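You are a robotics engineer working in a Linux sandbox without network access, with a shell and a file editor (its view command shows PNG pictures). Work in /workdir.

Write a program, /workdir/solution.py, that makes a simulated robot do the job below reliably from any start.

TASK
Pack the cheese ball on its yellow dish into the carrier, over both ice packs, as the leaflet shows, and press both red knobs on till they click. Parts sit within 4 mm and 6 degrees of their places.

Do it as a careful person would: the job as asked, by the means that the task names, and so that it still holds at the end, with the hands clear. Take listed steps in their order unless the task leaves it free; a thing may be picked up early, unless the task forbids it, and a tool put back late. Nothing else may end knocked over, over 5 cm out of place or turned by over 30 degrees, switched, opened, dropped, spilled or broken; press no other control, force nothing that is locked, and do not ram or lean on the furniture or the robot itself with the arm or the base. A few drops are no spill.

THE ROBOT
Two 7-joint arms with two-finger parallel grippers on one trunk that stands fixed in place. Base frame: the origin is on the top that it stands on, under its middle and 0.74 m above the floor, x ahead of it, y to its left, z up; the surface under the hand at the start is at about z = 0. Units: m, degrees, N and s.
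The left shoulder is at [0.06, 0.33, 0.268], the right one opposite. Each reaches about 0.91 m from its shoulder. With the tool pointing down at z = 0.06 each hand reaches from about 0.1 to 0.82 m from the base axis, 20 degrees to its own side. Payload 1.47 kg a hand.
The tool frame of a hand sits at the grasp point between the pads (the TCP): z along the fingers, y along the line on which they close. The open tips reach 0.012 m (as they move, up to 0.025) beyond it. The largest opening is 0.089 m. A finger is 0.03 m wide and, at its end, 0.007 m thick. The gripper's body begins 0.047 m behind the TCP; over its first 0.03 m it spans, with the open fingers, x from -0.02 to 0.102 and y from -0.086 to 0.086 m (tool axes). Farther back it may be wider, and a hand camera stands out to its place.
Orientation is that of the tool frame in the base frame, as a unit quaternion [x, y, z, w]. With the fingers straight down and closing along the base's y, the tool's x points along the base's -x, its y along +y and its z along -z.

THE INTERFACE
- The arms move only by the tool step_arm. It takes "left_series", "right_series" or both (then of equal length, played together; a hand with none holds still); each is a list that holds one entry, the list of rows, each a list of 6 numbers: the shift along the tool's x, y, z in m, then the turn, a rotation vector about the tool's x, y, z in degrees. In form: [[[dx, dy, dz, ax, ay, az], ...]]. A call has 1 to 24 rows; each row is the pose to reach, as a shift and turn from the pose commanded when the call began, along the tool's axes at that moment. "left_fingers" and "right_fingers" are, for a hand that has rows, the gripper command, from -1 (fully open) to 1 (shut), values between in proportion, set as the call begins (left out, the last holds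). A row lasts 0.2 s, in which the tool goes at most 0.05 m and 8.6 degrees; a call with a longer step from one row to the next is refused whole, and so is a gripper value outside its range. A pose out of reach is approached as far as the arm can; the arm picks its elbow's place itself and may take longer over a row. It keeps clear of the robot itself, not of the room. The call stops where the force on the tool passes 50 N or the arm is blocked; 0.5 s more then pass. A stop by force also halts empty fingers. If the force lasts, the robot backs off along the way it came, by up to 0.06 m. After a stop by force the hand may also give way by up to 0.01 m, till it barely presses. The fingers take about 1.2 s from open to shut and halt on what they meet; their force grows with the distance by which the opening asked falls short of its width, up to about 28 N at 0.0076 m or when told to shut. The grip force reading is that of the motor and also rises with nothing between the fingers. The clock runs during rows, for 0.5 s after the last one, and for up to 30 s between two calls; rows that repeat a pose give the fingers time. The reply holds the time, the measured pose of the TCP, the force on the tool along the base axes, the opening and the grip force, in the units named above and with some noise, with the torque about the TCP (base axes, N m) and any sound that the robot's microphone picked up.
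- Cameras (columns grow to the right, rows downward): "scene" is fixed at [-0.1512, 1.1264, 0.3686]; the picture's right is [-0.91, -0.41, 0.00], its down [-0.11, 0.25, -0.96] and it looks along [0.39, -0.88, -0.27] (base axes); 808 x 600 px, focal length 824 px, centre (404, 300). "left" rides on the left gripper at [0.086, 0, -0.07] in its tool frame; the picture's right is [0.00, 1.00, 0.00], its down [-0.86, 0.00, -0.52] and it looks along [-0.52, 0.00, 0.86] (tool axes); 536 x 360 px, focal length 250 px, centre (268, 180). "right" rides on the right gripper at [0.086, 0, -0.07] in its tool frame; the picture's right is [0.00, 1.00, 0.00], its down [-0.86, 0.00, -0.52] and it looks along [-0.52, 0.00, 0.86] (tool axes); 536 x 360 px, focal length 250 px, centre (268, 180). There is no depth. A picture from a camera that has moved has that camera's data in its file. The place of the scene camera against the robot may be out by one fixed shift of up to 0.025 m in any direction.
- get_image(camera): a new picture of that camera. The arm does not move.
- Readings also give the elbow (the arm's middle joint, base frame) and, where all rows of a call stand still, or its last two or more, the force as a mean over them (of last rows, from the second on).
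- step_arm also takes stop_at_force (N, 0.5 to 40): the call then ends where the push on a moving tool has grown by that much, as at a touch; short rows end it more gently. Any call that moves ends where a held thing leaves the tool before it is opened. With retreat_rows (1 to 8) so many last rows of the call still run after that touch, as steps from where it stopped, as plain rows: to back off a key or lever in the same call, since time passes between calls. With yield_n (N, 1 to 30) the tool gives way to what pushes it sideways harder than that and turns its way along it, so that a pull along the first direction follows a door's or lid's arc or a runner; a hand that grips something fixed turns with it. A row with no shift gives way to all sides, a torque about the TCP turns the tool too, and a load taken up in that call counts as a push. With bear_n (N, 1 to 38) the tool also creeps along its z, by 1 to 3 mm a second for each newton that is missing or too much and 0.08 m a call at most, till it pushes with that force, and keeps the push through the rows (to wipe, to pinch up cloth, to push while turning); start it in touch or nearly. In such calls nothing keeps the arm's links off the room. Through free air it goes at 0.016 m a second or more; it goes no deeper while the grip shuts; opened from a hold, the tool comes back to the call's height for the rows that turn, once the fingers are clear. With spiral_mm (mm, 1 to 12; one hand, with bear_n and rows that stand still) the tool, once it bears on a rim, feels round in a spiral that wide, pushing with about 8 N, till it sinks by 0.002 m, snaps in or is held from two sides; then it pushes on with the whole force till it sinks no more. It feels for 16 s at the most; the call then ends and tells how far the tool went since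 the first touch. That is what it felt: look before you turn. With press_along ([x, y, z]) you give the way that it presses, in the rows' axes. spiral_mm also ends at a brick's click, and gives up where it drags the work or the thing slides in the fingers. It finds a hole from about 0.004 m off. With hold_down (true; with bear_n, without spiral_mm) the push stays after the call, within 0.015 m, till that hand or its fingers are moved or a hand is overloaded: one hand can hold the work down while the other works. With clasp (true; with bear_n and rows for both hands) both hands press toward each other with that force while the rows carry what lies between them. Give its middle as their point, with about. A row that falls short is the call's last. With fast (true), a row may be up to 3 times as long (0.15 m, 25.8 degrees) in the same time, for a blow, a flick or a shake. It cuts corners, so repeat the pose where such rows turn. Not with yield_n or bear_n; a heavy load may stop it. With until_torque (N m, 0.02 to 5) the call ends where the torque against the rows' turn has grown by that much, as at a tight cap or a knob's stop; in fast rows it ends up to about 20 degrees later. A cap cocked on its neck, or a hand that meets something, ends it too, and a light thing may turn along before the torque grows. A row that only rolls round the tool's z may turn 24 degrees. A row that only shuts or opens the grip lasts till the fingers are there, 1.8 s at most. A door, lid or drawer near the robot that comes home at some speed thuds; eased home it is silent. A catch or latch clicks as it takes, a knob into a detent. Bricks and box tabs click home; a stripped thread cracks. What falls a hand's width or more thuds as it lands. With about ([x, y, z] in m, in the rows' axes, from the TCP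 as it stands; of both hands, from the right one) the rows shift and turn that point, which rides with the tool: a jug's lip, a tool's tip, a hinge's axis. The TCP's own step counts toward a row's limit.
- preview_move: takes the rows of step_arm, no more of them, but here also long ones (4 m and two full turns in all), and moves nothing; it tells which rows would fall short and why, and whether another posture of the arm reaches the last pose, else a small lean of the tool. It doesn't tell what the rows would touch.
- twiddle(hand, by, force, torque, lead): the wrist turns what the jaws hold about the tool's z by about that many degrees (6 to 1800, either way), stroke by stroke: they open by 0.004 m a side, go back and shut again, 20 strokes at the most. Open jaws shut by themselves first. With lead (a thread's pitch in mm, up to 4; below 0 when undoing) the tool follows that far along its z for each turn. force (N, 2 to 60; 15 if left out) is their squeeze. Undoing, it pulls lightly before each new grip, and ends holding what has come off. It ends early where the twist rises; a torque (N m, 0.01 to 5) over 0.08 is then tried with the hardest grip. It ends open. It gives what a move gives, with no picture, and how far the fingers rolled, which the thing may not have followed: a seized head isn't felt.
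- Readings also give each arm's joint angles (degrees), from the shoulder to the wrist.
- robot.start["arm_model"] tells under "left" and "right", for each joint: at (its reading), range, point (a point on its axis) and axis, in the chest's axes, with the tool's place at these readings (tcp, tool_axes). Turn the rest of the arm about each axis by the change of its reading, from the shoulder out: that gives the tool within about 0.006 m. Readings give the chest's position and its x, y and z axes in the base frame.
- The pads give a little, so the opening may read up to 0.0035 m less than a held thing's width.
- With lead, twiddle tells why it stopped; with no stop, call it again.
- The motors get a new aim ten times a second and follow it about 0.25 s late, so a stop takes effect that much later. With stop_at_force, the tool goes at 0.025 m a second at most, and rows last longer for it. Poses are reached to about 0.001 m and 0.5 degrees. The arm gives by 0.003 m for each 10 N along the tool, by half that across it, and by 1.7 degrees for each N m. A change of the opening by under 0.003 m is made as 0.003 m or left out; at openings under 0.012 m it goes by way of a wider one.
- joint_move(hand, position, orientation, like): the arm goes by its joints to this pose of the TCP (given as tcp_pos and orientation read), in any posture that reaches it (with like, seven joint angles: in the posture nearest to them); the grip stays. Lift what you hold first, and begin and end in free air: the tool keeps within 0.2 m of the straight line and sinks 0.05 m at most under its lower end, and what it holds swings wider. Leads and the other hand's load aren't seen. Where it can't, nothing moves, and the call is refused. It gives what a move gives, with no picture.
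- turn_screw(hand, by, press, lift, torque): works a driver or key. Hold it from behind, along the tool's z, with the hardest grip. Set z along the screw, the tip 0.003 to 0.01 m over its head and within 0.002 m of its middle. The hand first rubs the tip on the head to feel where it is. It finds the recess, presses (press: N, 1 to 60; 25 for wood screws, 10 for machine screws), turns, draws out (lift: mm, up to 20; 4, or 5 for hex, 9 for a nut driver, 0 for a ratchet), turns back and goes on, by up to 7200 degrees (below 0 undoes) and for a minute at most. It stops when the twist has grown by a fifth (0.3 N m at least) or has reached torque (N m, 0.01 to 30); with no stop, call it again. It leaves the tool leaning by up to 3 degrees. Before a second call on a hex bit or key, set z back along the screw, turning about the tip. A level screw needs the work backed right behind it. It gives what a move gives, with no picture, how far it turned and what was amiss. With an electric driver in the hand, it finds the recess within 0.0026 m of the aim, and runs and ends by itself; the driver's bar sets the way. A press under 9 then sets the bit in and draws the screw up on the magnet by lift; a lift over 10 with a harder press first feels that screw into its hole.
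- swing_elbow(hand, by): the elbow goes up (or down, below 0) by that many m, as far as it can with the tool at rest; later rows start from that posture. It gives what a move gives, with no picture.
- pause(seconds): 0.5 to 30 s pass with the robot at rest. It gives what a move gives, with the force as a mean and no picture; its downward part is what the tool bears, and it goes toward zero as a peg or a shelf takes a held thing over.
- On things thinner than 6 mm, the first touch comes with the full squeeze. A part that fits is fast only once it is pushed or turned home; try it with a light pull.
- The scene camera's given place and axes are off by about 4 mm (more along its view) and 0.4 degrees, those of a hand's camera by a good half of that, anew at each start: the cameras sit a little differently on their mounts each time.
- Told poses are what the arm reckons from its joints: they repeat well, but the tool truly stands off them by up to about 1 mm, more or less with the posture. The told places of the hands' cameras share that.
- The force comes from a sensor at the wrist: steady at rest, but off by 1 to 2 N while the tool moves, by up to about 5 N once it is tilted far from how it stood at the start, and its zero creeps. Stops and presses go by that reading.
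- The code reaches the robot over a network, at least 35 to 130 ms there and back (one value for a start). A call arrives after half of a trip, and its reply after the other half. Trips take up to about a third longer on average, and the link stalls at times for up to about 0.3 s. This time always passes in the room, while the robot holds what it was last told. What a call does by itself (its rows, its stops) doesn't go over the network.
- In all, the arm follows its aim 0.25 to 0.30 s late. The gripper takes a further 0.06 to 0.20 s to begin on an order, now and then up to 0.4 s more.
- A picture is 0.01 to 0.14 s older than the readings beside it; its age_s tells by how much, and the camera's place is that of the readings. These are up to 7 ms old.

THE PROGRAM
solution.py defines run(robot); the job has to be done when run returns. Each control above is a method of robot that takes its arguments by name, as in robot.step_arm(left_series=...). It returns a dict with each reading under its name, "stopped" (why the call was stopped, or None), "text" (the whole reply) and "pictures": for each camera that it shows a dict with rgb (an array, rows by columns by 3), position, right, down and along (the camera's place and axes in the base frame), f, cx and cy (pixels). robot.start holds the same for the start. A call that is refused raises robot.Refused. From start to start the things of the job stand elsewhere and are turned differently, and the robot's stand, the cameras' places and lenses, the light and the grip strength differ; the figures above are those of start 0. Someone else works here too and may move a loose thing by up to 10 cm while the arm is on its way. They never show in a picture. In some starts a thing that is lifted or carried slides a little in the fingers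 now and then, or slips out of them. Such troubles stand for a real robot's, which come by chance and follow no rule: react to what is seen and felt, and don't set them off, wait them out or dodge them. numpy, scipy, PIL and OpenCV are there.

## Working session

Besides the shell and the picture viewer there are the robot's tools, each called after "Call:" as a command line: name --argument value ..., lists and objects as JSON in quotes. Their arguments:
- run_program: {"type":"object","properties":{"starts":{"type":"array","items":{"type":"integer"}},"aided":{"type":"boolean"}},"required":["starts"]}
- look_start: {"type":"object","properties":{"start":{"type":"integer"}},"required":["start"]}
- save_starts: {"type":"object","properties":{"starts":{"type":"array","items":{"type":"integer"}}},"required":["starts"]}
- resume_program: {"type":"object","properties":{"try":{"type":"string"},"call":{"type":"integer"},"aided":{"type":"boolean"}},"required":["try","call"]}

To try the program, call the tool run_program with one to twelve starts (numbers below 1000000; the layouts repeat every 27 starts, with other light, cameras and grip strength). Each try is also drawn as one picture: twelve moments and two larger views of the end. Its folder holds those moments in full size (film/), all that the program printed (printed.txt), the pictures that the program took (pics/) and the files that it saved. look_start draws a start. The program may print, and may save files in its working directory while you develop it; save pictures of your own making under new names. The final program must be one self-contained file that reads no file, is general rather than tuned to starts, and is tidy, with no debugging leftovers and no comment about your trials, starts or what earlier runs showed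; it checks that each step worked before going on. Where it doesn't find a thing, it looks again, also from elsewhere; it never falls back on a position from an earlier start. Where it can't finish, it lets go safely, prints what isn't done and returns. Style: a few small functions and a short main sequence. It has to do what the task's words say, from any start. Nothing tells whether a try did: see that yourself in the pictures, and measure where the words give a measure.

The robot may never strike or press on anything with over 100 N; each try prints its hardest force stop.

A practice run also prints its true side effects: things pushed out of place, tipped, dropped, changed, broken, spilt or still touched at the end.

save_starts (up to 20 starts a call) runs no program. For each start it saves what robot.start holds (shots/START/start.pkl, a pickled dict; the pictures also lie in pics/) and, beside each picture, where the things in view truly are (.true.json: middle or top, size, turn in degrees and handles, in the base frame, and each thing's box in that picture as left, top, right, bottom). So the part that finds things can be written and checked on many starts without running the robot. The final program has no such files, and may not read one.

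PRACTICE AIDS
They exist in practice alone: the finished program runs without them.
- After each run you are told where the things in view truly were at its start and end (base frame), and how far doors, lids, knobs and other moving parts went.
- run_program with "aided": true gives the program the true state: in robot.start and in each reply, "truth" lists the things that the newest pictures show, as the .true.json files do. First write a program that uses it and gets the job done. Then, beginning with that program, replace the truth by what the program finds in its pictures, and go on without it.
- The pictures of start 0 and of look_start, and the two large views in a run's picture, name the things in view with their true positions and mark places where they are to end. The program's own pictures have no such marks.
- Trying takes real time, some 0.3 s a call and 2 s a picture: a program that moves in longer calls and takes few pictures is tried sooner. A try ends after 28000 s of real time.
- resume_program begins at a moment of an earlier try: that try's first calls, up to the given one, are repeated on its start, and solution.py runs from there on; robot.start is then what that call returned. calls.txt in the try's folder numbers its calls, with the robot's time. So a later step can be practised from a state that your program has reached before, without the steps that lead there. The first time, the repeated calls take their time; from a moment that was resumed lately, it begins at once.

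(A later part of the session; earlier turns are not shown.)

```bash
cd /workdir && wc -l src/*.py && cat dev/mk.sh && cat src/a_head.py src/b_arm.py
```

```text
   78 src/a_head.py
  164 src/b_arm.py
  217 src/c_move.py
  180 src/d_parts.py
  282 src/e_see.py
  187 src/f_cell.py
  377 src/g_job.py
 1485 total
#!/bin/bash
# mk.sh [dev [drops-dict]]
cd /workdir; if [ "$1" = dev ]; then cat src/[a-g]_*.py dev/hook.py > solution.py; else cat src/[a-g]_*.py > solution.py; fi
if [ -n "$2" ]; then echo "_DROPS=$2" >> solution.py; cat dev/drop.py >> solution.py; fi
python -m py_compile solution.py && wc -l solution.py
"""Packs the cheese ball carrier: two ice packs, shelf, dish, dome and two knobs."""
import copy
import heapq
import itertools
from dataclasses import dataclass, replace

import cv2
import numpy as np
from scipy.ndimage import maximum_filter1d
from scipy.spatial.transform import Rotation


class Trouble(Exception):
    """A step did not work out."""


# ---------------------------------------------------------------- poses

def turn(axis, degrees):
    """Rotation matrices about a coordinate axis, for any array of angles."""
    angle = np.radians(degrees)
    i, j = (axis + 1) % 3, (axis + 2) % 3
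    matrix = np.zeros(np.shape(angle) + (3, 3))
    matrix[..., axis, axis] = 1
    matrix[..., i, i] = matrix[..., j, j] = np.cos(angle)
    matrix[..., j, i] = np.sin(angle)
    matrix[..., i, j] = -np.sin(angle)
    return matrix


def pose(x=0.0, y=0.0, z=0.0, yaw=0.0, pitch=0.0, roll=0.0):
    matrix = np.eye(4)
    matrix[:3, :3] = turn(2, yaw) @ turn(1, pitch) @ turn(0, roll)
    matrix[:3, 3] = x, y, z
    return matrix


def nudge(step):
    """The pose for a shift (m) and a rotation vector (rad)."""
    matrix = pose(*step[:3])
    matrix[:3, :3] = Rotation.from_rotvec(step[3:]).as_matrix()
    return matrix


def carry(frame, points):
    return np.asarray(points, float) @ frame[:3, :3].T + frame[:3, 3]


def raised(frame, height):
    return pose(z=height) @ frame


def tilt_of(frame):
    return np.degrees(np.arccos(np.clip(frame[2, 2], -1, 1)))


def yaw_of(frame):
    return np.degrees(np.arctan2(frame[1, 0], frame[0, 0]))


def wrap(degrees, period=360.0):
    return (degrees + period / 2) % period - period / 2


def apart(a, b):
    """The distance between two poses as seen from above."""
    return np.hypot(*(a - b)[:2, 3])


def gap(a, b):
    """Distance (m) and angle (degrees) between two poses."""
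    angle = Rotation.from_matrix(a[:3, :3].T @ b[:3, :3]).magnitude()
    return np.linalg.norm(a[:3, 3] - b[:3, 3]), np.degrees(angle)


inv = np.linalg.inv
DOWN = pose(pitch=180)


# ---------------------------------------------------------------- the arm's shape

# The right arm's chain; the left arm is its mirror image.
LINKS = np.array([[0, 0, 0], [0, 0, 0], [0, 0, 0], [.0525, 0, .293], [-.0775, 0, .3425],
                  [0, 0, 0], [-.076, 0, .247]])
# The joints are kept within these angles, where the arm is not twisted round itself.
LOW = np.array([-130, -75, -110, 23, -85, 2, -175])
HIGH = np.array([140, 90, 110, 181, 85, 170, 175])
PARKED = np.array([80, 8, -80, 50, 0, 128, 0.0])
WIDE_OPEN = .089
# How far the links from the upper arm to the hand may stand off the posture that was asked for.
SWAY = (.005, .02, .02, .01, .005, 0)
# Capsules round the links: joint frame, one end, other end, radius.
HULL = [(0, (0, 0, -.25), (0, 0, 0), .047), (0, (0, 0, 0), (0, .09, 0), .05),
        (1, (0, .09, 0), (0, .085, .11), .048), (1, (0, .085, .11), (0, 0, .12), .048),
        (2, (0, 0, .12), (0, 0, .2), .048), (2, (0, 0, .2), (.0525, 0, .293), .046),
        (2, (.0525, 0, .293), (.0525, -.08, .293), .046),
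        (3, (0, -.08, 0), (-.0775, -.07, .08), .042), (3, (-.0775, -.07, .08), (-.0775, 0, .09), .042),
        (3, (-.0775, 0, .09), (-.0775, 0, .19), .042),
        (4, (0, 0, -.15), (0, -.06, -.07), .033), (4, (0, -.06, -.07), (0, -.06, 0), .035),
        (5, (0, -.04, 0), (0, .025, 0), .041), (5, (0, 0, 0), (-.076, 0, 0), .041),
        (5, (-.076, 0, 0), (-.076, 0, .09), .041),
        (6, (0, -.015, -.125), (0, .015, -.125), .039), (6, (0, -.025, -.092), (0, .025, -.092), .03),
        (6, (0, -.043, -.17), (0, .043, -.17), .012), (6, (-.02, 0, -.1), (-.035, 0, -.1), .026),
        (6, (.04, 0, -.105), (.086, 0, -.07), .012), (6, (.087, -.004, -.07), (.087, .004, -.07), .019)]


def beads(start, end, radius):
    """A capsule as a row of spheres: x, y, z, radius."""
    count = int(np.ceil(np.linalg.norm(np.subtract(end, start)) / (.8 * radius))) + 1
    return np.linspace([*start, radius], [*end, radius], count)


def tip_reach(opening):
    """How far the fingertips reach beyond the TCP at this opening."""
    return np.sqrt(.055 ** 2 - (opening / 2 - .009) ** 2) - .030


def chain(joints):
    """Origins and axes of the seven joint frames, seen from the shoulder; the last is the tool."""
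    place, axes, frames = np.zeros(joints.shape[:-1] + (3,)), np.eye(3), []
    for j, link in enumerate(LINKS):
        place = place + axes @ link
        axes = axes @ turn(1 if j % 2 else 2, joints[..., j] + 180 * (j == 6))
        frames.append((place, axes))
    return frames


def in_range(joints):
    return np.all((joints > LOW + 4) & (joints < HIGH - 4), axis=-1)


def solve(tool, rolls):
    """The postures with these angles of the last joint that give a tool pose, seen from the shoulder."""
    rolls = np.asarray(rolls, float)
    hand = tool[:3, :3] @ turn(2, -rolls - 180)
    wrist = tool[:3, 3] - hand @ LINKS[6]
    upper, fore = LINKS[3], LINKS[4]
    bend = (np.sum(wrist ** 2, 1) - upper @ upper - fore @ fore) / (
        2 * np.linalg.norm(upper) * np.linalg.norm(fore))
    found = []
    with np.errstate(invalid="ignore"):
        q4 = np.degrees(np.arccos(bend) + np.arctan(upper[0] / upper[2]) - np.arctan(fore[0] / fore[2]))
        in_fore = turn(1, -q4) @ upper + fore
        in_hand = np.einsum("nij,ni->nj", hand, wrist)
        swing = np.arccos(in_fore[:, 2] / np.hypot(in_hand[:, 0], in_hand[:, 2]))
    for sign in (1, -1):
        q6 = np.degrees(sign * swing - np.arctan2(in_hand[:, 0], in_hand[:, 2]))
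        bent = np.einsum("nij,nj->ni", turn(1, q6), in_hand)
        q5 = np.degrees(np.arctan2(0, in_fore[:, 0]) - np.arctan2(bent[:, 1], bent[:, 0]))
        m = hand @ turn(1, -q6) @ turn(2, -q5) @ turn(1, -q4)
        q1, q3 = np.degrees([np.arctan2(m[:, 1, 2], m[:, 0, 2]), np.arctan2(m[:, 2, 1], -m[:, 2, 0])])
        q2 = np.degrees(np.arccos(np.clip(m[:, 2, 2], -1, 1)))
        found += [[q1, q2, q3, q4, q5, q6, rolls], [q1 + 180, -q2, q3 + 180, q4, q5, q6, rolls]]
    joints = wrap(np.transpose(found, (2, 0, 1))).reshape(-1, 7)
    return joints[in_range(joints)]


def track(joints, tool):
    """Where postures end when the tool goes straight to a pose, moving the joints least; NaN if it can't."""
    for share in (1 / 4, 1 / 3, 1 / 2, 1, 1, 1):
        places, axes = (np.stack(each, 1) for each in zip(*chain(joints)))
        spins = np.where(np.arange(7)[:, None] % 2, axes[..., 1], axes[..., 2])
        slopes = np.concatenate([np.cross(spins, places[:, -1:] - places), spins], 2)
        miss = np.c_[share * (tool[:3, 3] - places[:, -1]), np.cross(axes[:, -1], tool[:3, :3], axis=-2).sum(2) / 2]
        pull = np.linalg.solve(np.swapaxes(slopes, 1, 2) @ slopes + 1e-6 * np.eye(6), miss[..., None])
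        joints = joints + np.degrees(slopes @ pull)[..., 0]
    return np.where((in_range(joints) & (np.linalg.norm(miss, axis=1) < .001))[:, None], joints, np.nan)


def strain(joints):
    """How awkward postures are: twisted, nearly stretched or folded, or close to a joint's end."""
    room = np.minimum(joints - LOW, HIGH - joints)
    return (np.sum(np.maximum(0, 1 - room / 25) ** 2, -1) + np.maximum(0, 1 - (joints[..., 3] - 23) / 30) ** 2
            + np.sum((joints[..., [0, 2, 4]] / [250, 130, 180]) ** 2, -1))


def box_distance(points, boxes):
    """Distance of each point from the nearest of the boxes (pose, half sizes)."""
    nearest = np.full(points.shape[:-1], np.inf)
    for frame, half in boxes:
        out = np.abs((points - frame[:3, 3]) @ frame[:3, :3]) - half
        inside = np.minimum(out.max(-1), 0)
        nearest = np.minimum(nearest, np.sqrt(np.sum(np.maximum(out, 0) ** 2, -1)) + inside)
    return nearest


def sphere_distance(a, b):
    """Least distance between two sets of spheres [..., n, 4] and [..., m, 4]."""
    pa, pb = a[..., :3], np.swapaxes(b[..., :3], -1, -2)
    square = np.sum(pa ** 2, -1)[..., None] + np.sum(pb ** 2, -2)[..., None, :] - 2 * pa @ pb
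    return (np.sqrt(np.maximum(square, 0)) - a[..., 3:] - b[..., None, :, 3]).min((-1, -2))


class Shape:
    """Kinematics and collision spheres of one arm."""

    def __init__(self, side, shoulder):
        self.mirror = np.diag([1.0, 1.0 if side == "right" else -1.0, 1.0, 1.0])
        self.root = pose(*shoulder) @ self.mirror
        self.hull = [np.vstack([beads(*c[1:]) for c in HULL if c[0] == j]) for j in range(7)]

    def tool(self, joints):
        frame = np.eye(4)
        frame[:3, 3], frame[:3, :3] = chain(joints)[-1]
        return self.root @ frame @ self.mirror

    def local(self, tool):
        return inv(self.root) @ tool @ self.mirror

    def nearest(self, tool, like):
        """The posture for a tool pose that is closest to a given one, or None."""
        joints = solve(self.local(tool), like[6] + np.arange(-40, 41, 2))
        return min(joints, key=lambda posture: np.linalg.norm(posture - like), default=None)

    def spheres(self, joints, opening=WIDE_OPEN, load=()):
        """Spheres in the room for each joint frame, and last for the fingers and their load."""
        side, tip = opening / 2, tip_reach(opening)
        knuckles = beads((0, -side - .022, -.067), (0, side + .022, -.067), .02)
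        fingers = [beads((x, s * (side + .001), tip - .008), (x, s * (side + .012), -.04), .008)
                   for x in (-.008, .008) for s in (1, -1)]
        local = [*self.hull[:6], np.vstack([self.hull[6], knuckles]),
                 np.vstack([*fingers, np.reshape(load, (-1, 4))]) @ self.mirror]
        frames = chain(joints)
        groups = []
        for (place, axes), balls in zip(frames + frames[-1:], local):
            centres = carry(self.root, place[..., None, :] + balls[:, :3] @ np.swapaxes(axes, -1, -2))
            radii = np.broadcast_to(balls[:, 3:], centres.shape[:-1] + (1,))
            groups.append(np.concatenate([centres, radii], -1))
        return groups

    def clearance(self, joints, space, opening=WIDE_OPEN, load=()):
        """Least distance of the arm in these postures [n, 7] from itself and its surroundings."""
        groups = self.spheres(joints, opening, load)
        limb, hand = np.concatenate(groups[1:7], 1), groups[7]
        sway = np.concatenate([np.full(group.shape[1], SWAY[j]) for j, group in enumerate(groups[1:7])])
        limb_gap = box_distance(limb[..., :3], space["solid"] + space["work"]) - limb[..., 3] - sway
        hand_gap = box_distance(hand[..., :3], space["solid"]) - hand[..., 3]
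        return np.min([limb_gap.min(1), hand_gap.min(1),
                       sphere_distance(np.concatenate(groups[1:], 1), space["robot"]),
                       sphere_distance(np.concatenate(groups[4:], 1), np.concatenate(groups[:3], 1)),
                       sphere_distance(np.concatenate(groups[6:], 1), np.concatenate(groups[3:5], 1))], 0)
```

```bash
cd /workdir && cat src/c_move.py src/d_parts.py
```

```text
# ---------------------------------------------------------------- moving

CRUISE = .175       # the hand and its load cross the table above this height
ROLLS = np.arange(-170, 171, 5.0)


def shortest(nodes, passable, verdicts):
    """The shortest chain of nodes from the first to the second; links are tested only when needed."""
    def length(i, j):
        return np.linalg.norm(nodes[i] - nodes[j])
    queue, done = [(0.0, 0.0, [0])], set()
    while queue:
        _, cost, path = heapq.heappop(queue)
        link, last = tuple(path[-2:]), path[-1]
        if last in done:
            continue
        if len(link) == 2 and link not in verdicts:
            verdicts[link] = passable(nodes[link[0]], nodes[last])
        if not verdicts.get(link, True):
            continue
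        if last == 1:
            return [nodes[i] for i in path]
        done.add(last)
        for other in set(range(len(nodes))) - done:
            total = cost + length(last, other) + 20
            heapq.heappush(queue, (total + length(other, 1), total, path + [other]))
    return None


def rows_through(start, targets, stride):
    """The rows for step_arm that lead straight through these poses and rest at the last."""
    ways = [inv(start) @ target for target in (start, *targets)]
    marks = np.array([np.r_[way[:3, 3], Rotation.from_matrix(way[:3, :3]).as_rotvec(degrees=True)] for way in ways])
    lengths = np.linalg.norm(np.diff(marks, axis=0) / ([stride] * 3 + [4] * 3), axis=1)
    counts = (lengths / max(1, lengths.sum() / (23 - len(targets)))).astype(int) + 1
    rows = [row for a, b, count in zip(marks, marks[1:], counts) for row in np.linspace(a, b, count + 1)[1:]]
    return rows + rows[-1:]


class Arm(Shape):
    """One arm: its latest readings, its plans and its moves."""

    def __init__(self, robot, side):
        chest = robot.start["chest position"]
        super().__init__(side, np.add(chest, robot.start["arm_model"][side]["point"][0]))
        self.robot, self.side, self.heard = robot, side, ""
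        self.shunned = np.zeros((0, 7))         # postures that could not be reached
        self.held, self.width = None, 0.0       # the part in the fingers, and how wide it is there
        self.gripped = self.mount = None        # its pose and the camera's when it was gripped
        self.note(robot.start)

    def note(self, reply):
        def read(name):
            return np.array(reply[f"{self.side}_{name}"], float)
        self.at = pose(*read("tcp_pos"))
        self.at[:3, :3] = Rotation.from_quat(read("orientation")).as_matrix()
        self.joints, self.opening = read("joint angles"), float(read("gripper_width"))
        self.heard += str(reply.get("heard", ""))
        if self.held and self.opening < self.width - .004:
            raise Trouble(f"the {self.let_go(self.width).kind.name} slipped out of the fingers")
        return reply.get("stopped")

    def let_go(self, opening):
        """Opens the fingers; the part that they held is taken to stay where it is."""
        part, self.held = self.held, None
        part.frame, part.held = self.at @ part.frame, False
        self.set_fingers(opening)
        return part

    @property
    def load(self):
        return self.held.kind.beads(self.held.frame) if self.held else ()

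    def look(self):
        self.note(self.robot.pause(seconds=.5))
        return View(self.robot.get_image(camera=self.side)["pictures"][self.side], self)

    def step(self, rows, opening=None, **options):
        options[f"{self.side}_series"] = [np.asarray(rows, float).tolist()]
        if opening is not None:
            options[f"{self.side}_fingers"] = float(np.clip(1 - 2 * opening / WIDE_OPEN, -1, 1))
        return self.note(self.robot.step_arm(**options))

    def glide(self, *targets, stride=.012, **options):
        """Goes straight through these poses and tells whether a touch has ended that; goes back if blocked."""
        start = self.at
        stopped = self.step(rows_through(start, targets, stride), **options)
        if "blocked" in str(stopped):
            self.shun(self.joints)
            self.step(rows_through(self.at, [start], stride))
            raise Trouble(f"the {self.side} arm was blocked")
        return bool(stopped)

    def set_fingers(self, opening):
        if self.step(np.zeros((2, 6)), opening):        # a jolt halts the fingers
            self.step(np.zeros((2, 6)), opening)

    def bear(self, force, rows=10, **options):
        """Presses straight down with this force."""
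        self.step(np.zeros((rows, 6)), bear_n=force, press_along=(-self.at[2, :3]).tolist(), **options)

    def top_of(self, tool, load=()):
        """The pose above this one from which the hand can cross the table."""
        balls = np.vstack([[0, 0, .02, .015], np.reshape(load, (-1, 4))])
        rise = CRUISE - np.min(carry(tool, balls[:, :3])[:, 2] - balls[:, 3])
        if rise < .005:
            return tool
        top = raised(tool, rise)
        out = carry(top, (0, 0, -.247)) - self.root[:3, 3]
        reach = np.hypot(*out[:2])
        limit = .076 + np.sqrt(max(.625 ** 2 - out[2] ** 2, 0))
        top[:2, 3] -= out[:2] / reach * max(0, reach - limit)
        return top

    def station(self, tools, space, opening=WIDE_OPEN, load=()):
        """The best run of postures down through poses that lie one below the other: (cost, postures)."""
        runs = solve(self.local(tools[0]), ROLLS)[:, None]
        for tool in tools[1:]:
            runs = np.concatenate([runs, track(runs[:, -1], self.local(tool))[:, None]], 1)
            runs = runs[~np.isnan(runs).any((1, 2))]
        if not len(runs):
            return np.inf, None
        runs = runs[np.argsort(strain(runs).max(1))[:40]]
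        clear = self.clearance(runs.reshape(-1, 7), space, opening, load).reshape(len(runs), -1).min(1)
        cost = strain(runs).max(1) + 3 * np.maximum(0, 1 - clear / .035) ** 2
        cost[(clear < .003) | self.shuns(runs, 25).any(1)] = np.inf
        return cost.min(), runs[cost.argmin()]

    def shun(self, joints):
        self.shunned = np.vstack([self.shunned, joints])

    def shuns(self, joints, reach):
        """Whether each of these postures lies within so many degrees of one that could not be reached."""
        return np.any(np.abs(joints[..., None, :] - self.shunned).max(-1) < reach, -1)

    def waypoint(self, like, level, dice):
        """A random high posture near a given one; a held part stays as level as it is in the pose level."""
        like = like + dice.normal(0, 15, 7)
        tool = self.tool(like)
        place = pose(*tool[:2, 3], dice.uniform(.2, np.clip(tool[2, 3] + .1, .3, .6)), yaw_of(tool))
        tilt = pose(yaw=-yaw_of(level)) @ level if self.held else pose(roll=180)
        place[:3, :3] = place[:3, :3] @ tilt[:3, :3]
        return self.nearest(place, like)

    def route(self, start, goal, space):
        """Postures that lead from one high posture to another, by way of random ones where needed."""
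        space = dict(space, solid=space["solid"] + [box((-9, 9), (-9, 9), (-1, CRUISE - .045))])
        ends, load, level = np.array([start, goal]), self.load, self.tool(start)
        tight = self.clearance(ends, space, self.opening, load) - .004

        def tilt(line):
            upright = (self.mirror @ self.held.frame)[:3, 2]
            return np.degrees(np.arccos(np.clip(chain(line)[-1][1][:, 2] @ upright, -1, 1)))

        def height(line):
            return self.root[2, 3] + chain(line)[-1][0][:, 2]

        def passable(a, b):
            line = np.linspace(a, b, int(np.abs(b - a).max() / 3) + 2)
            if self.held and (tilt(line).max() > tilt(ends).max() + 35 or height(line).max() > height(ends).max() + rise):
                return False
            away = np.abs(line[:, None] - ends).max(2)
            needed = np.minimum(np.min(tight + margin / 40 * away, 1), margin)
            return (not self.shuns(line[away.min(1) > 10], 5).any()
                    and np.all(self.clearance(line, space, self.opening, load) > needed))

        dice, nodes = np.random.default_rng(len(self.shunned)), [start, goal]
        for margin, rise in ((.02, .06), (.02, .15), (.01, .25), (0, 1)):
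            verdicts = {}
            for _ in range(3):
                path = shortest(nodes, passable, verdicts)
                if path:
                    return path
                more = [self.waypoint(start + share * (goal - start), level, dice) for share in dice.random(20)]
                nodes += [node for node in more if node is not None and passable(node, node)]
        self.shun(goal)
        raise Trouble(f"there is no free way for the {self.side} arm")

    def turn_to(self, joints, splits=2):
        """One move by the joints; if it is refused, it is tried in halves."""
        tool = self.tool(joints)
        try:
            return self.note(self.robot.joint_move(
                hand=self.side, position=tool[:3, 3].tolist(), like=joints.tolist(),
                orientation=Rotation.from_matrix(tool[:3, :3]).as_quat().tolist()))
        except self.robot.Refused as refusal:
            if splits:
                return self.turn_to((self.joints + joints) / 2, splits - 1) or self.turn_to(joints, splits - 1)
            self.shun(joints)
            raise Trouble(f"the {self.side} arm refused a move: {refusal}") from None

    def swing(self, goal):
        """Goes to a posture by the joints, in pieces short enough to keep to the planned line."""
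        way = np.abs(goal - self.joints)
        if way.max() < 1 or (way.max() < 12 and gap(self.at, self.tool(goal))[0] < .003):
            return
        for joints in np.linspace(self.joints, goal, int(np.max(way / ([60] * 6 + [120]))) + 2)[1:]:
            before = self.joints
            stopped = self.turn_to(joints)
            if stopped:
                self.shun(self.joints)
                self.turn_to(before)
                raise Trouble(f"the {self.side} arm was stopped on its way")

    def travel(self, postures, space):
        """Rises, crosses the table to the first of these postures and feels its way down to the last."""
        top = self.top_of(self.at, self.load)
        top = self.joints if top is self.at else self.nearest(top, self.joints)
        if top is None:
            raise Trouble(f"the {self.side} arm cannot rise")
        for joints in self.route(top, postures[0], space):
            self.swing(joints)
        top, goal = self.at, self.tool(postures[-1])
        if gap(top, goal)[0] > .005 and self.glide(goal, stop_at_force=8):
            self.glide(top)
            raise Trouble(f"the {self.side} hand met something on its way down")


# ---------------------------------------------------------------- the parts

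def ring(radius, z, x=0.0, y=0.0, count=24):
    angle = np.linspace(0, 2 * np.pi, count, endpoint=False)
    return np.c_[x + radius * np.cos(angle), y + radius * np.sin(angle), np.full(count, z)]


def slab(half_x, half_y, corner, *heights):
    """Level rectangles with rounded corners, one at each height."""
    return np.vstack([ring(corner, z, sx * (half_x - corner), sy * (half_y - corner), 20)
                      for z in heights for sx in (1, -1) for sy in (1, -1)])


def orb(radius, x, z):
    return np.vstack([ring(radius * np.cos(a), z + radius * np.sin(a), x, count=20)
                      for a in np.linspace(-1.4, 1.4, 11)])


def block(xs, ys, zs):
    return np.array(list(itertools.product(xs, ys, zs)), float)


def piece(colour, *corners):
    return [(colour, np.vstack(corners))]


def pair(colour, *corners):
    """A piece and its twin half a turn away."""
    return [(colour, np.vstack(corners) * (s, s, 1)) for s in (1, -1)]


def box(xs, ys, zs):
    """A box between these bounds as (pose, half sizes)."""
    low, high = np.transpose([xs, ys, zs])
    return pose(*(low + high) / 2), (high - low) / 2


def upright(half_x, half_y, top, bottom=0.0):
    return box((-half_x, half_x), (-half_y, half_y), (bottom, top))


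def rolled(degrees):
    """A turn of an ice pack or a knob about its own x, at half its height."""
    return pose(z=.0106, roll=degrees) @ pose(z=-.0106)


@dataclass
class Hold:
    """A way to hold a part."""
    cost: float
    tool: np.ndarray        # the tool's pose in the part's frame
    width: float            # between the fingers


@dataclass(eq=False)
class Kind:
    """What a part is like. Its frame lies under its middle, with x along its length."""
    name: str
    pieces: list            # convex pieces whose outlines can be seen: (colour, corners)
    boxes: list             # what to keep clear of
    level: float            # height at which its outline is looked for
    period: int = 180       # the turn after which it looks the same
    seats: tuple = ()       # its places in the base's frame
    turns: tuple = (0, 180)     # the ways round in which it is put there
    rests: tuple = (pose(),)    # the ways in which it can lie on the table, the right one first
    pinches: tuple = ()     # places for the fingertips, with the leans of the hand there: (x, height, leans)
    lean: float = 0.0       # the best of these leans
    sides: tuple = ()       # the sides from which it can be pinched so, its top first: (roll, width)
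    slack: float = .016     # how far the fingers open to let it go in its seat
    lift: float = .06       # how far it goes straight up or down
    tuck: float = 0.0       # how far it is drawn toward the held end in its seat, so that the far end clears the rim
    back: float = 0.0       # how far the hand draws back over the seat to bring the base's end into view

    def holds(self):
        for (roll, width), (x, height, leans) in itertools.product(self.sides, self.pinches):
            for lean in leans:
                tips = pose(x, 0, height + .015 * abs(np.sin(np.radians(lean)))) @ DOWN @ pose(pitch=lean)
                cost = abs(lean - self.lean) / 25 + 25 * abs(x - self.pinches[0][0]) + bool(roll)
                yield Hold(cost, rolled(roll) @ tips @ pose(z=-tip_reach(width)), width)

    def beads(self, frame):
        """Small spheres along its edges when it stands in this frame."""
        points = []
        for middle, half in self.boxes:
            grid = block(*[np.linspace(-h, h, int(2 * h / .04) + 2) for h in half])
            points.append(carry(frame @ middle, grid[np.isclose(np.abs(grid), half).sum(1) > 1]))
        return np.pad(np.vstack(points), ((0, 0), (0, 1)), constant_values=.002)


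def tub(colour):
    return (piece(colour, slab(.110, .085, .014, .0405, .0057), slab(.106, .080, .010, 0))
            + pair(colour, block((.108, .1487), (-.0217, .0217), (.035, .0405))))


def holes(radius, x, y):
    return pair("hole", ring(radius, 0, x, y), ring(radius, .004, x, y))


def tabs(z):
    return pair("white", block((.110, .149), (-.0203, .0203), (z, z + .004)))


LEANS = (0, -10, 10, -20, 20, -30, 30, 40)      # about the line on which the fingers close
PINS = pair("teal", ring(.0038, .0445, .133), orb(.0038, .133, .0572))
WALLS = [box((-.110, .110), (.081, .085), (0, .041)), box((.106, .110), (-.085, .085), (0, .041)),
         box((.110, .149), (-.022, .022), (.034, .041)), box((.128, .138), (-.005, .005), (.04, .061))]
BASE = Kind("base", tub("teal") + PINS,
            [upright(.110, .085, .005)] + WALLS + [(pose(yaw=180) @ frame, half) for frame, half in WALLS], .03)
PACK = Kind("ice pack", piece("blue", slab(.0748, .0262, .0054, .0022, .019), slab(.0726, .024, .003, 0, .0212)),
            [upright(.075, .0265, .022)], .012, seats=(pose(0, .04, .005), pose(0, -.04, .005)),
            rests=(pose(), pose(.0106, 0, .0748, pitch=-90), rolled(180),
                   raised(rolled(90), .0156), raised(rolled(-90), .0156)),
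            pinches=tuple((x, .009, LEANS) for x in (0, -.015, .015, -.035, .035, -.055, .055)),
            sides=((0, .053), (180, .053), (90, .022), (-90, .022)), slack=.005, back=.045)
SHELF = Kind("shelf", piece("white", slab(.1047, .0796, .010, 0, .004))
             + holes(.0086, .078, .052) + holes(.0086, .078, -.052)
             + pair("cover", block((.08, .1), (-.003, .003), (.004, .036))),
             [upright(.105, .080, .012), upright(.100, .003, .036)], .004, seats=(pose(z=.030),),
             pinches=((-.087, .012, LEANS),), sides=((0, .006),), lift=.08, tuck=.003)
DISH = Kind("dish", piece("yellow", *[ring(r, z, count=48) for r, z in ((.05, .0023), (.0574, .012), (.0574, .014))])
            + pair("yellow", *[block([x], (-.0027, .0027), [z]) for x, z in
                               ((.0555, .051), (.0733, .051), (.0735, .0236), (.051, .008))])
            + piece("cover", orb(.044, 0, .051)),
            [upright(.057, .040, .014), upright(.040, .057, .014), upright(.038, .038, .095),
             upright(.074, .003, .051)], .02, seats=(pose(z=.034),),
            pinches=((-.0645, .028, (0, -10, -20, -30)),), sides=((0, .006),), lift=.08)
DOME = Kind("dome", piece("teal", orb(.0063, -.033, .1274), orb(.0063, .033, .1274))
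            + pair("teal", orb(.0063, .033, .1274), orb(.0063, .040, .1205))
            + pair("teal", orb(.0063, .040, .1205), ring(.0063, .098, .040))
            + tabs(0) + holes(.0051, .133, 0)
            + piece("clear", slab(.110, .085, .014, 0), slab(.1038, .0784, .0133, .096)),
            [upright(.104, .080, .100), upright(.110, .085, .030), upright(.149, .020, .005),
             upright(.046, .006, .137)], .122, seats=(pose(z=.0405),),
            pinches=((0, .116, LEANS),), lean=10, sides=((0, .013),), lift=.11)
KNOB = Kind("knob", piece("red", ring(.0117, .0178), ring(.0117, .0208), ring(.0105, .022))
            + piece("red", ring(.0102, 0), ring(.0102, .018)),
            [upright(.012, .012, .022)], .012, period=20,
            seats=(pose(-.133, 0, .047), pose(.133, 0, .047, yaw=180)), turns=(0, -15, 15),
            rests=(pose(), pose(.011, 0, .0102, pitch=-85.2), pose(z=.022, pitch=180)),
            pinches=((0, .007, (0, -10, -20, -30)),     # the others serve to stand it up when it has fallen over
                     (-.003, .002, (-30,)), (-.007, -.004, (90,)), (.0048, .0052, (150,))),
            sides=((0, .0225), (90, .022), (-90, .022)))
LEAFLET = Kind("leaflet", piece("white", *[block([.57 * z], (-.21, .21), [z]) for z in (0, .04, .265)]),
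               [(pose(.0755, 0, .133, pitch=29.7), np.array([.004, .215, .155]))], 0.0, period=360)
# The base as it shows from close by, maybe through the dome, and as it shows from afar with the dome on.
GUIDE = replace(BASE, pieces=tub("misty") + PINS)
CLOSED = replace(BASE, level=.1625,
                 pieces=[(colour, corners + (0, 0, .0405)) for colour, corners in DOME.pieces] + tub("misty"))
ORDER = (PACK, SHELF, DISH, DOME, KNOB)


@dataclass(eq=False)
class Part:
    """A part and its pose: in the room, or in the tool's frame while it is held."""
    kind: Kind
    frame: np.ndarray
    held: bool = False
    askew: bool = False     # it lies on something other than the table

    def boxes(self):
        return [(self.frame @ frame, half) for frame, half in self.kind.boxes]

    def middle(self):
        return self.frame @ pose(z=self.kind.level)

    def lies_over(self, base):
        return np.all(np.abs(carry(inv(base.frame), self.middle()[:3, 3])[:2]) < (.11, .085))

    def pivot(self):
        """The frame in which it is thought to move: a level one, or one at the TCP with y across the fingers."""
        if self.held:
            roll = np.degrees(np.arctan2(self.frame[1, 2], self.frame[1, 1]))
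            return pose(*-self.frame[:3, 3]) @ self.frame @ pose(roll=roll)
        return pose(*self.frame[:3, 3], yaw_of(self.frame))

    def twins(self):
        """The frames in which it looks the same."""
        return [self.frame @ pose(yaw=yaw) for yaw in range(0, 360, self.kind.period)]
```

```bash
cd /workdir && cat src/f_cell.py
```

```text
# ---------------------------------------------------------------- the workplace

TABLE = box((-9, 9), (-9, 9), (-1, 0))
POLE = np.vstack([beads((0, 0, 0), (0, 0, .06), .045), beads((-.07, 0, .09), (.04, 0, .09), .025),
                  beads((0, 0, .1), (-.14, 0, .65), .022)])
ALOOF = .022        # a move that comes nearer than this to the other arm's limbs is refused
GLANCE = PARKED - (0, 0, 0, 0, 0, 22, 0)
ASIDE = np.array([80, -17, 22, 56, 0, 155, 0.0])        # folded back, out of the other arm's way
# Further places from which the right hand can look; the left hand takes their mirror images.
LOOKOUTS = [pose(.35, -.15, .42, 90) @ DOWN, pose(.3, -.45, .42, 135) @ DOWN, pose(.4, -.25, .35, 0) @ DOWN]


def furniture(far, right, left):
    """The walls along two of the table's edges, and the counter with the microwave beside the third."""
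    return [box((far - .015, 9), (-9, 9), (-1, 9)), box((-9, 9), (-9, right + .015), (-1, 9)),
            box((far - .63, 9), (left - .02, 9), (-1, .17)), box((far - .54, 9), (left + .1, 9), (0, .47))]


def of_kind(kind, parts):
    return [part for part in parts if part.kind is kind]


class Cell:
    """The arms, the room, and what is known of the parts."""

    def __init__(self, robot):
        self.arms = [Arm(robot, side) for side in ("left", "right")]
        self.room, self.edges, self.leaflet, self.base, self.loose = [], None, None, None, []
        # The seats that are still to be filled and those that are, as parts in the base's frame.
        self.todo, self.packed = [Part(kind, seat) for kind in ORDER for seat in kind.seats], []
        self.clicks = 0

    def contents(self):
        return [Part(seat.kind, self.base.frame @ seat.frame) for seat in self.packed]

    def book(self, part, slack=1.0):
        """Counts a part as packed if it sits in a free seat, and tells whether it does."""
        for seat, frame in itertools.product(of_kind(part.kind, self.todo), part.twins()):
            home = self.base.frame @ seat.frame
            if max(apart(frame, home) / .003, (frame - home)[2, 3] / .0022, gap(frame, home)[1] / 2) < slack:
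                self.todo.remove(seat)
                self.packed.append(seat)
                self.loose = [other for other in self.loose if other is not part]
                return True
        return False

    def space(self, arm, part=None, at_base=False):
        """What an arm has to keep clear of; its fingers may go to the part and to the base that it works on."""
        carrier = [self.base] + self.contents() if self.base else []
        work = (carrier if at_base else []) + [other for other in self.loose if other is part]
        rest = [other for other in carrier + self.loose if other not in work]
        other = self.arms[arm is self.arms[0]]
        robot = np.vstack([POLE, *other.spheres(other.joints)])
        robot[:, 3] += np.where(robot[:, 2] > CRUISE, ALOOF, .01)
        return dict(solid=self.room + [b for each in rest for b in each.boxes()],
                    work=[TABLE] + [b for each in work for b in each.boxes()], robot=robot)

    def on_table(self, frame, margin=0.0):
        far, right, left = self.edges
        return margin - .06 < frame[0, 3] < far - margin and right + margin < frame[1, 3] < left - margin

    def park(self):
        for arm in self.arms:
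            arm.travel([PARKED], self.space(arm))

    def make_way(self):
        """Folds the parked arms back where the walls leave room for that; tells whether one has moved."""
        idle = [arm for arm in self.arms if gap(arm.at, arm.tool(PARKED))[0] < .01
                and arm.clearance(ASIDE[None], self.space(arm))[0] > .01]
        for arm in idle:
            arm.travel([ASIDE], self.space(arm))
        return bool(idle)

    def overviews(self):
        """Parks both arms and yields ever more pictures of the table."""
        self.park()
        views = []
        for arm in self.arms:
            if arm.opening < WIDE_OPEN - .005:
                arm.set_fingers(WIDE_OPEN)
            for posture in (GLANCE, PARKED):
                arm.swing(posture)
                views.append(arm.look())
        yield views
        for lookout in LOOKOUTS:
            for arm in self.arms:
                cost, run = arm.station([arm.mirror @ lookout @ arm.mirror], self.space(arm))
                if cost < 1:
                    arm.travel(run, self.space(arm))
                    views.append(arm.look())
                    self.park()
            yield views

    def find_room(self, views):
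        """Finds the leaflet and the table's edges, once; tells whether they are known."""
        self.leaflet = self.leaflet or next(iter(detect(views, LEAFLET, 1, lambda frame: True)), None)
        if self.leaflet:
            for view in views:
                view.hide(self.leaflet)
            self.edges = self.edges or table_edges(views)
            self.room = furniture(*self.edges) + self.leaflet.boxes()
        return bool(self.leaflet)

    def find_base(self, views):
        found = detect(views, CLOSED if of_kind(DOME, self.packed) else BASE, 1, self.on_table)
        if found and self.base:
            self.base.frame = min(found[0].twins(), key=lambda frame: gap(frame, self.base.frame)[1])
        elif found:
            self.base = found[0]
        return bool(found)

    def find_loose(self, views):
        """Finds the parts that are still to be packed; tells whether all of them show."""
        for view, part in itertools.product(views, [self.base, *self.contents()]):
            view.hide(part)
        self.loose = [part for kind in ORDER if of_kind(kind, self.todo)
                      for part in detect(views, kind, len(of_kind(kind, self.todo)), self.on_table)]
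        return len(self.loose) == len(self.todo)

    def survey(self, thorough=False):
        """Finds the room, the base and the loose parts, looking from more places while some do not show."""
        for views in itertools.islice(self.overviews(), thorough, None):
            views = copy.deepcopy(views)
            if self.find_room(views):
                shows = self.find_base(views)
                if self.base and self.find_loose(views) and shows:
                    return
        if not self.base:
            raise Trouble("the carrier's base is nowhere to be seen")

    def close_views(self, kind, place):
        """Pictures of a place from close by and from up to three sides, by the arm that gets there best."""
        top, stands = kind.beads(pose())[:, 2].max(), []
        for arm, yaw, height in itertools.product(self.arms, range(0, 360, 30), (.09, .15, .22)):
            tool = pose(*place[:2, 3], top + height, yaw) @ DOWN @ pose(x=.02)
            cost, run = arm.station([arm.top_of(tool), tool], self.space(arm))
            if cost < np.inf:
                stands.append((cost + 9 * height, arm, yaw, run))
        stands.sort(key=lambda stand: stand[0])
        views, yaws = [], []
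        for cost, arm, yaw, run in stands:
            if len(views) == 3 or cost > stands[0][0] + 1.8:
                break
            if arm is stands[0][1] and all(abs(wrap(yaw - other)) > 45 for other in yaws):
                arm.travel(run, self.space(arm))
                views.append(arm.look())
                views[-1].hide(self.leaflet)
                yaws.append(yaw)
        self.park()
        return views

    def inspect(self, kind, place, allowed):
        """Takes a close look at a place and returns the part of this kind that lies there, if one does."""
        views = self.close_views(kind, place)
        part = identify(views, kind, self.base, lambda frame: allowed(frame) and apart(frame, place) < .16)
        if part and apart(part.frame, self.base.frame) < .15:
            base = Part(GUIDE, self.base.frame)
            if fit(views, {part: ASKEW if part.askew else RESTING, base: RESTING}, [part])[base] > .42:
                self.base.frame = base.frame
        return part

    def search(self, kind, places):
        """Looks closely how the parts of a kind lie: where they seem to be, else at these places or on the base."""
        seen, found, visited, count = of_kind(kind, self.loose), [], [], len(of_kind(kind, self.todo))

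        def new(frame):
            return all(apart(frame, part.middle()) > .02 for part in found + of_kind(kind, self.contents()))

        for place in [part.frame for part in seen] + places + [self.base.frame]:
            if len(found) < count and new(place) and all(apart(place, other) > .02 for other in visited):
                visited.append(place)
                found += filter(None, [self.inspect(kind, place, new)])
        found += [part for part in seen if new(part.middle())]
        self.loose = [part for part in self.loose if part not in seen] + found[:count]

    def free_spots(self, kind):
        """Poses on the table where a part could be set down, the roomiest and most central first."""
        obstacles = self.space(self.arms[0])["solid"] + [box((-9, .15), (-9, 9), (-1, 1))]
        spots = []
        for x, y, yaw in itertools.product(np.arange(.2, .55, .04), np.arange(-.7, .71, .04),
                                           range(0, kind.period, 45)):
            room = box_distance(kind.beads(pose(x, y, 0, yaw))[:, :3], obstacles).min()
            if room > .025 and self.on_table(pose(x, y), .12):
                spots.append((abs(y) - 4 * min(room, .1), x, y, yaw))
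        return [pose(x, y, 0, yaw) for _, x, y, yaw in sorted(spots)]
```

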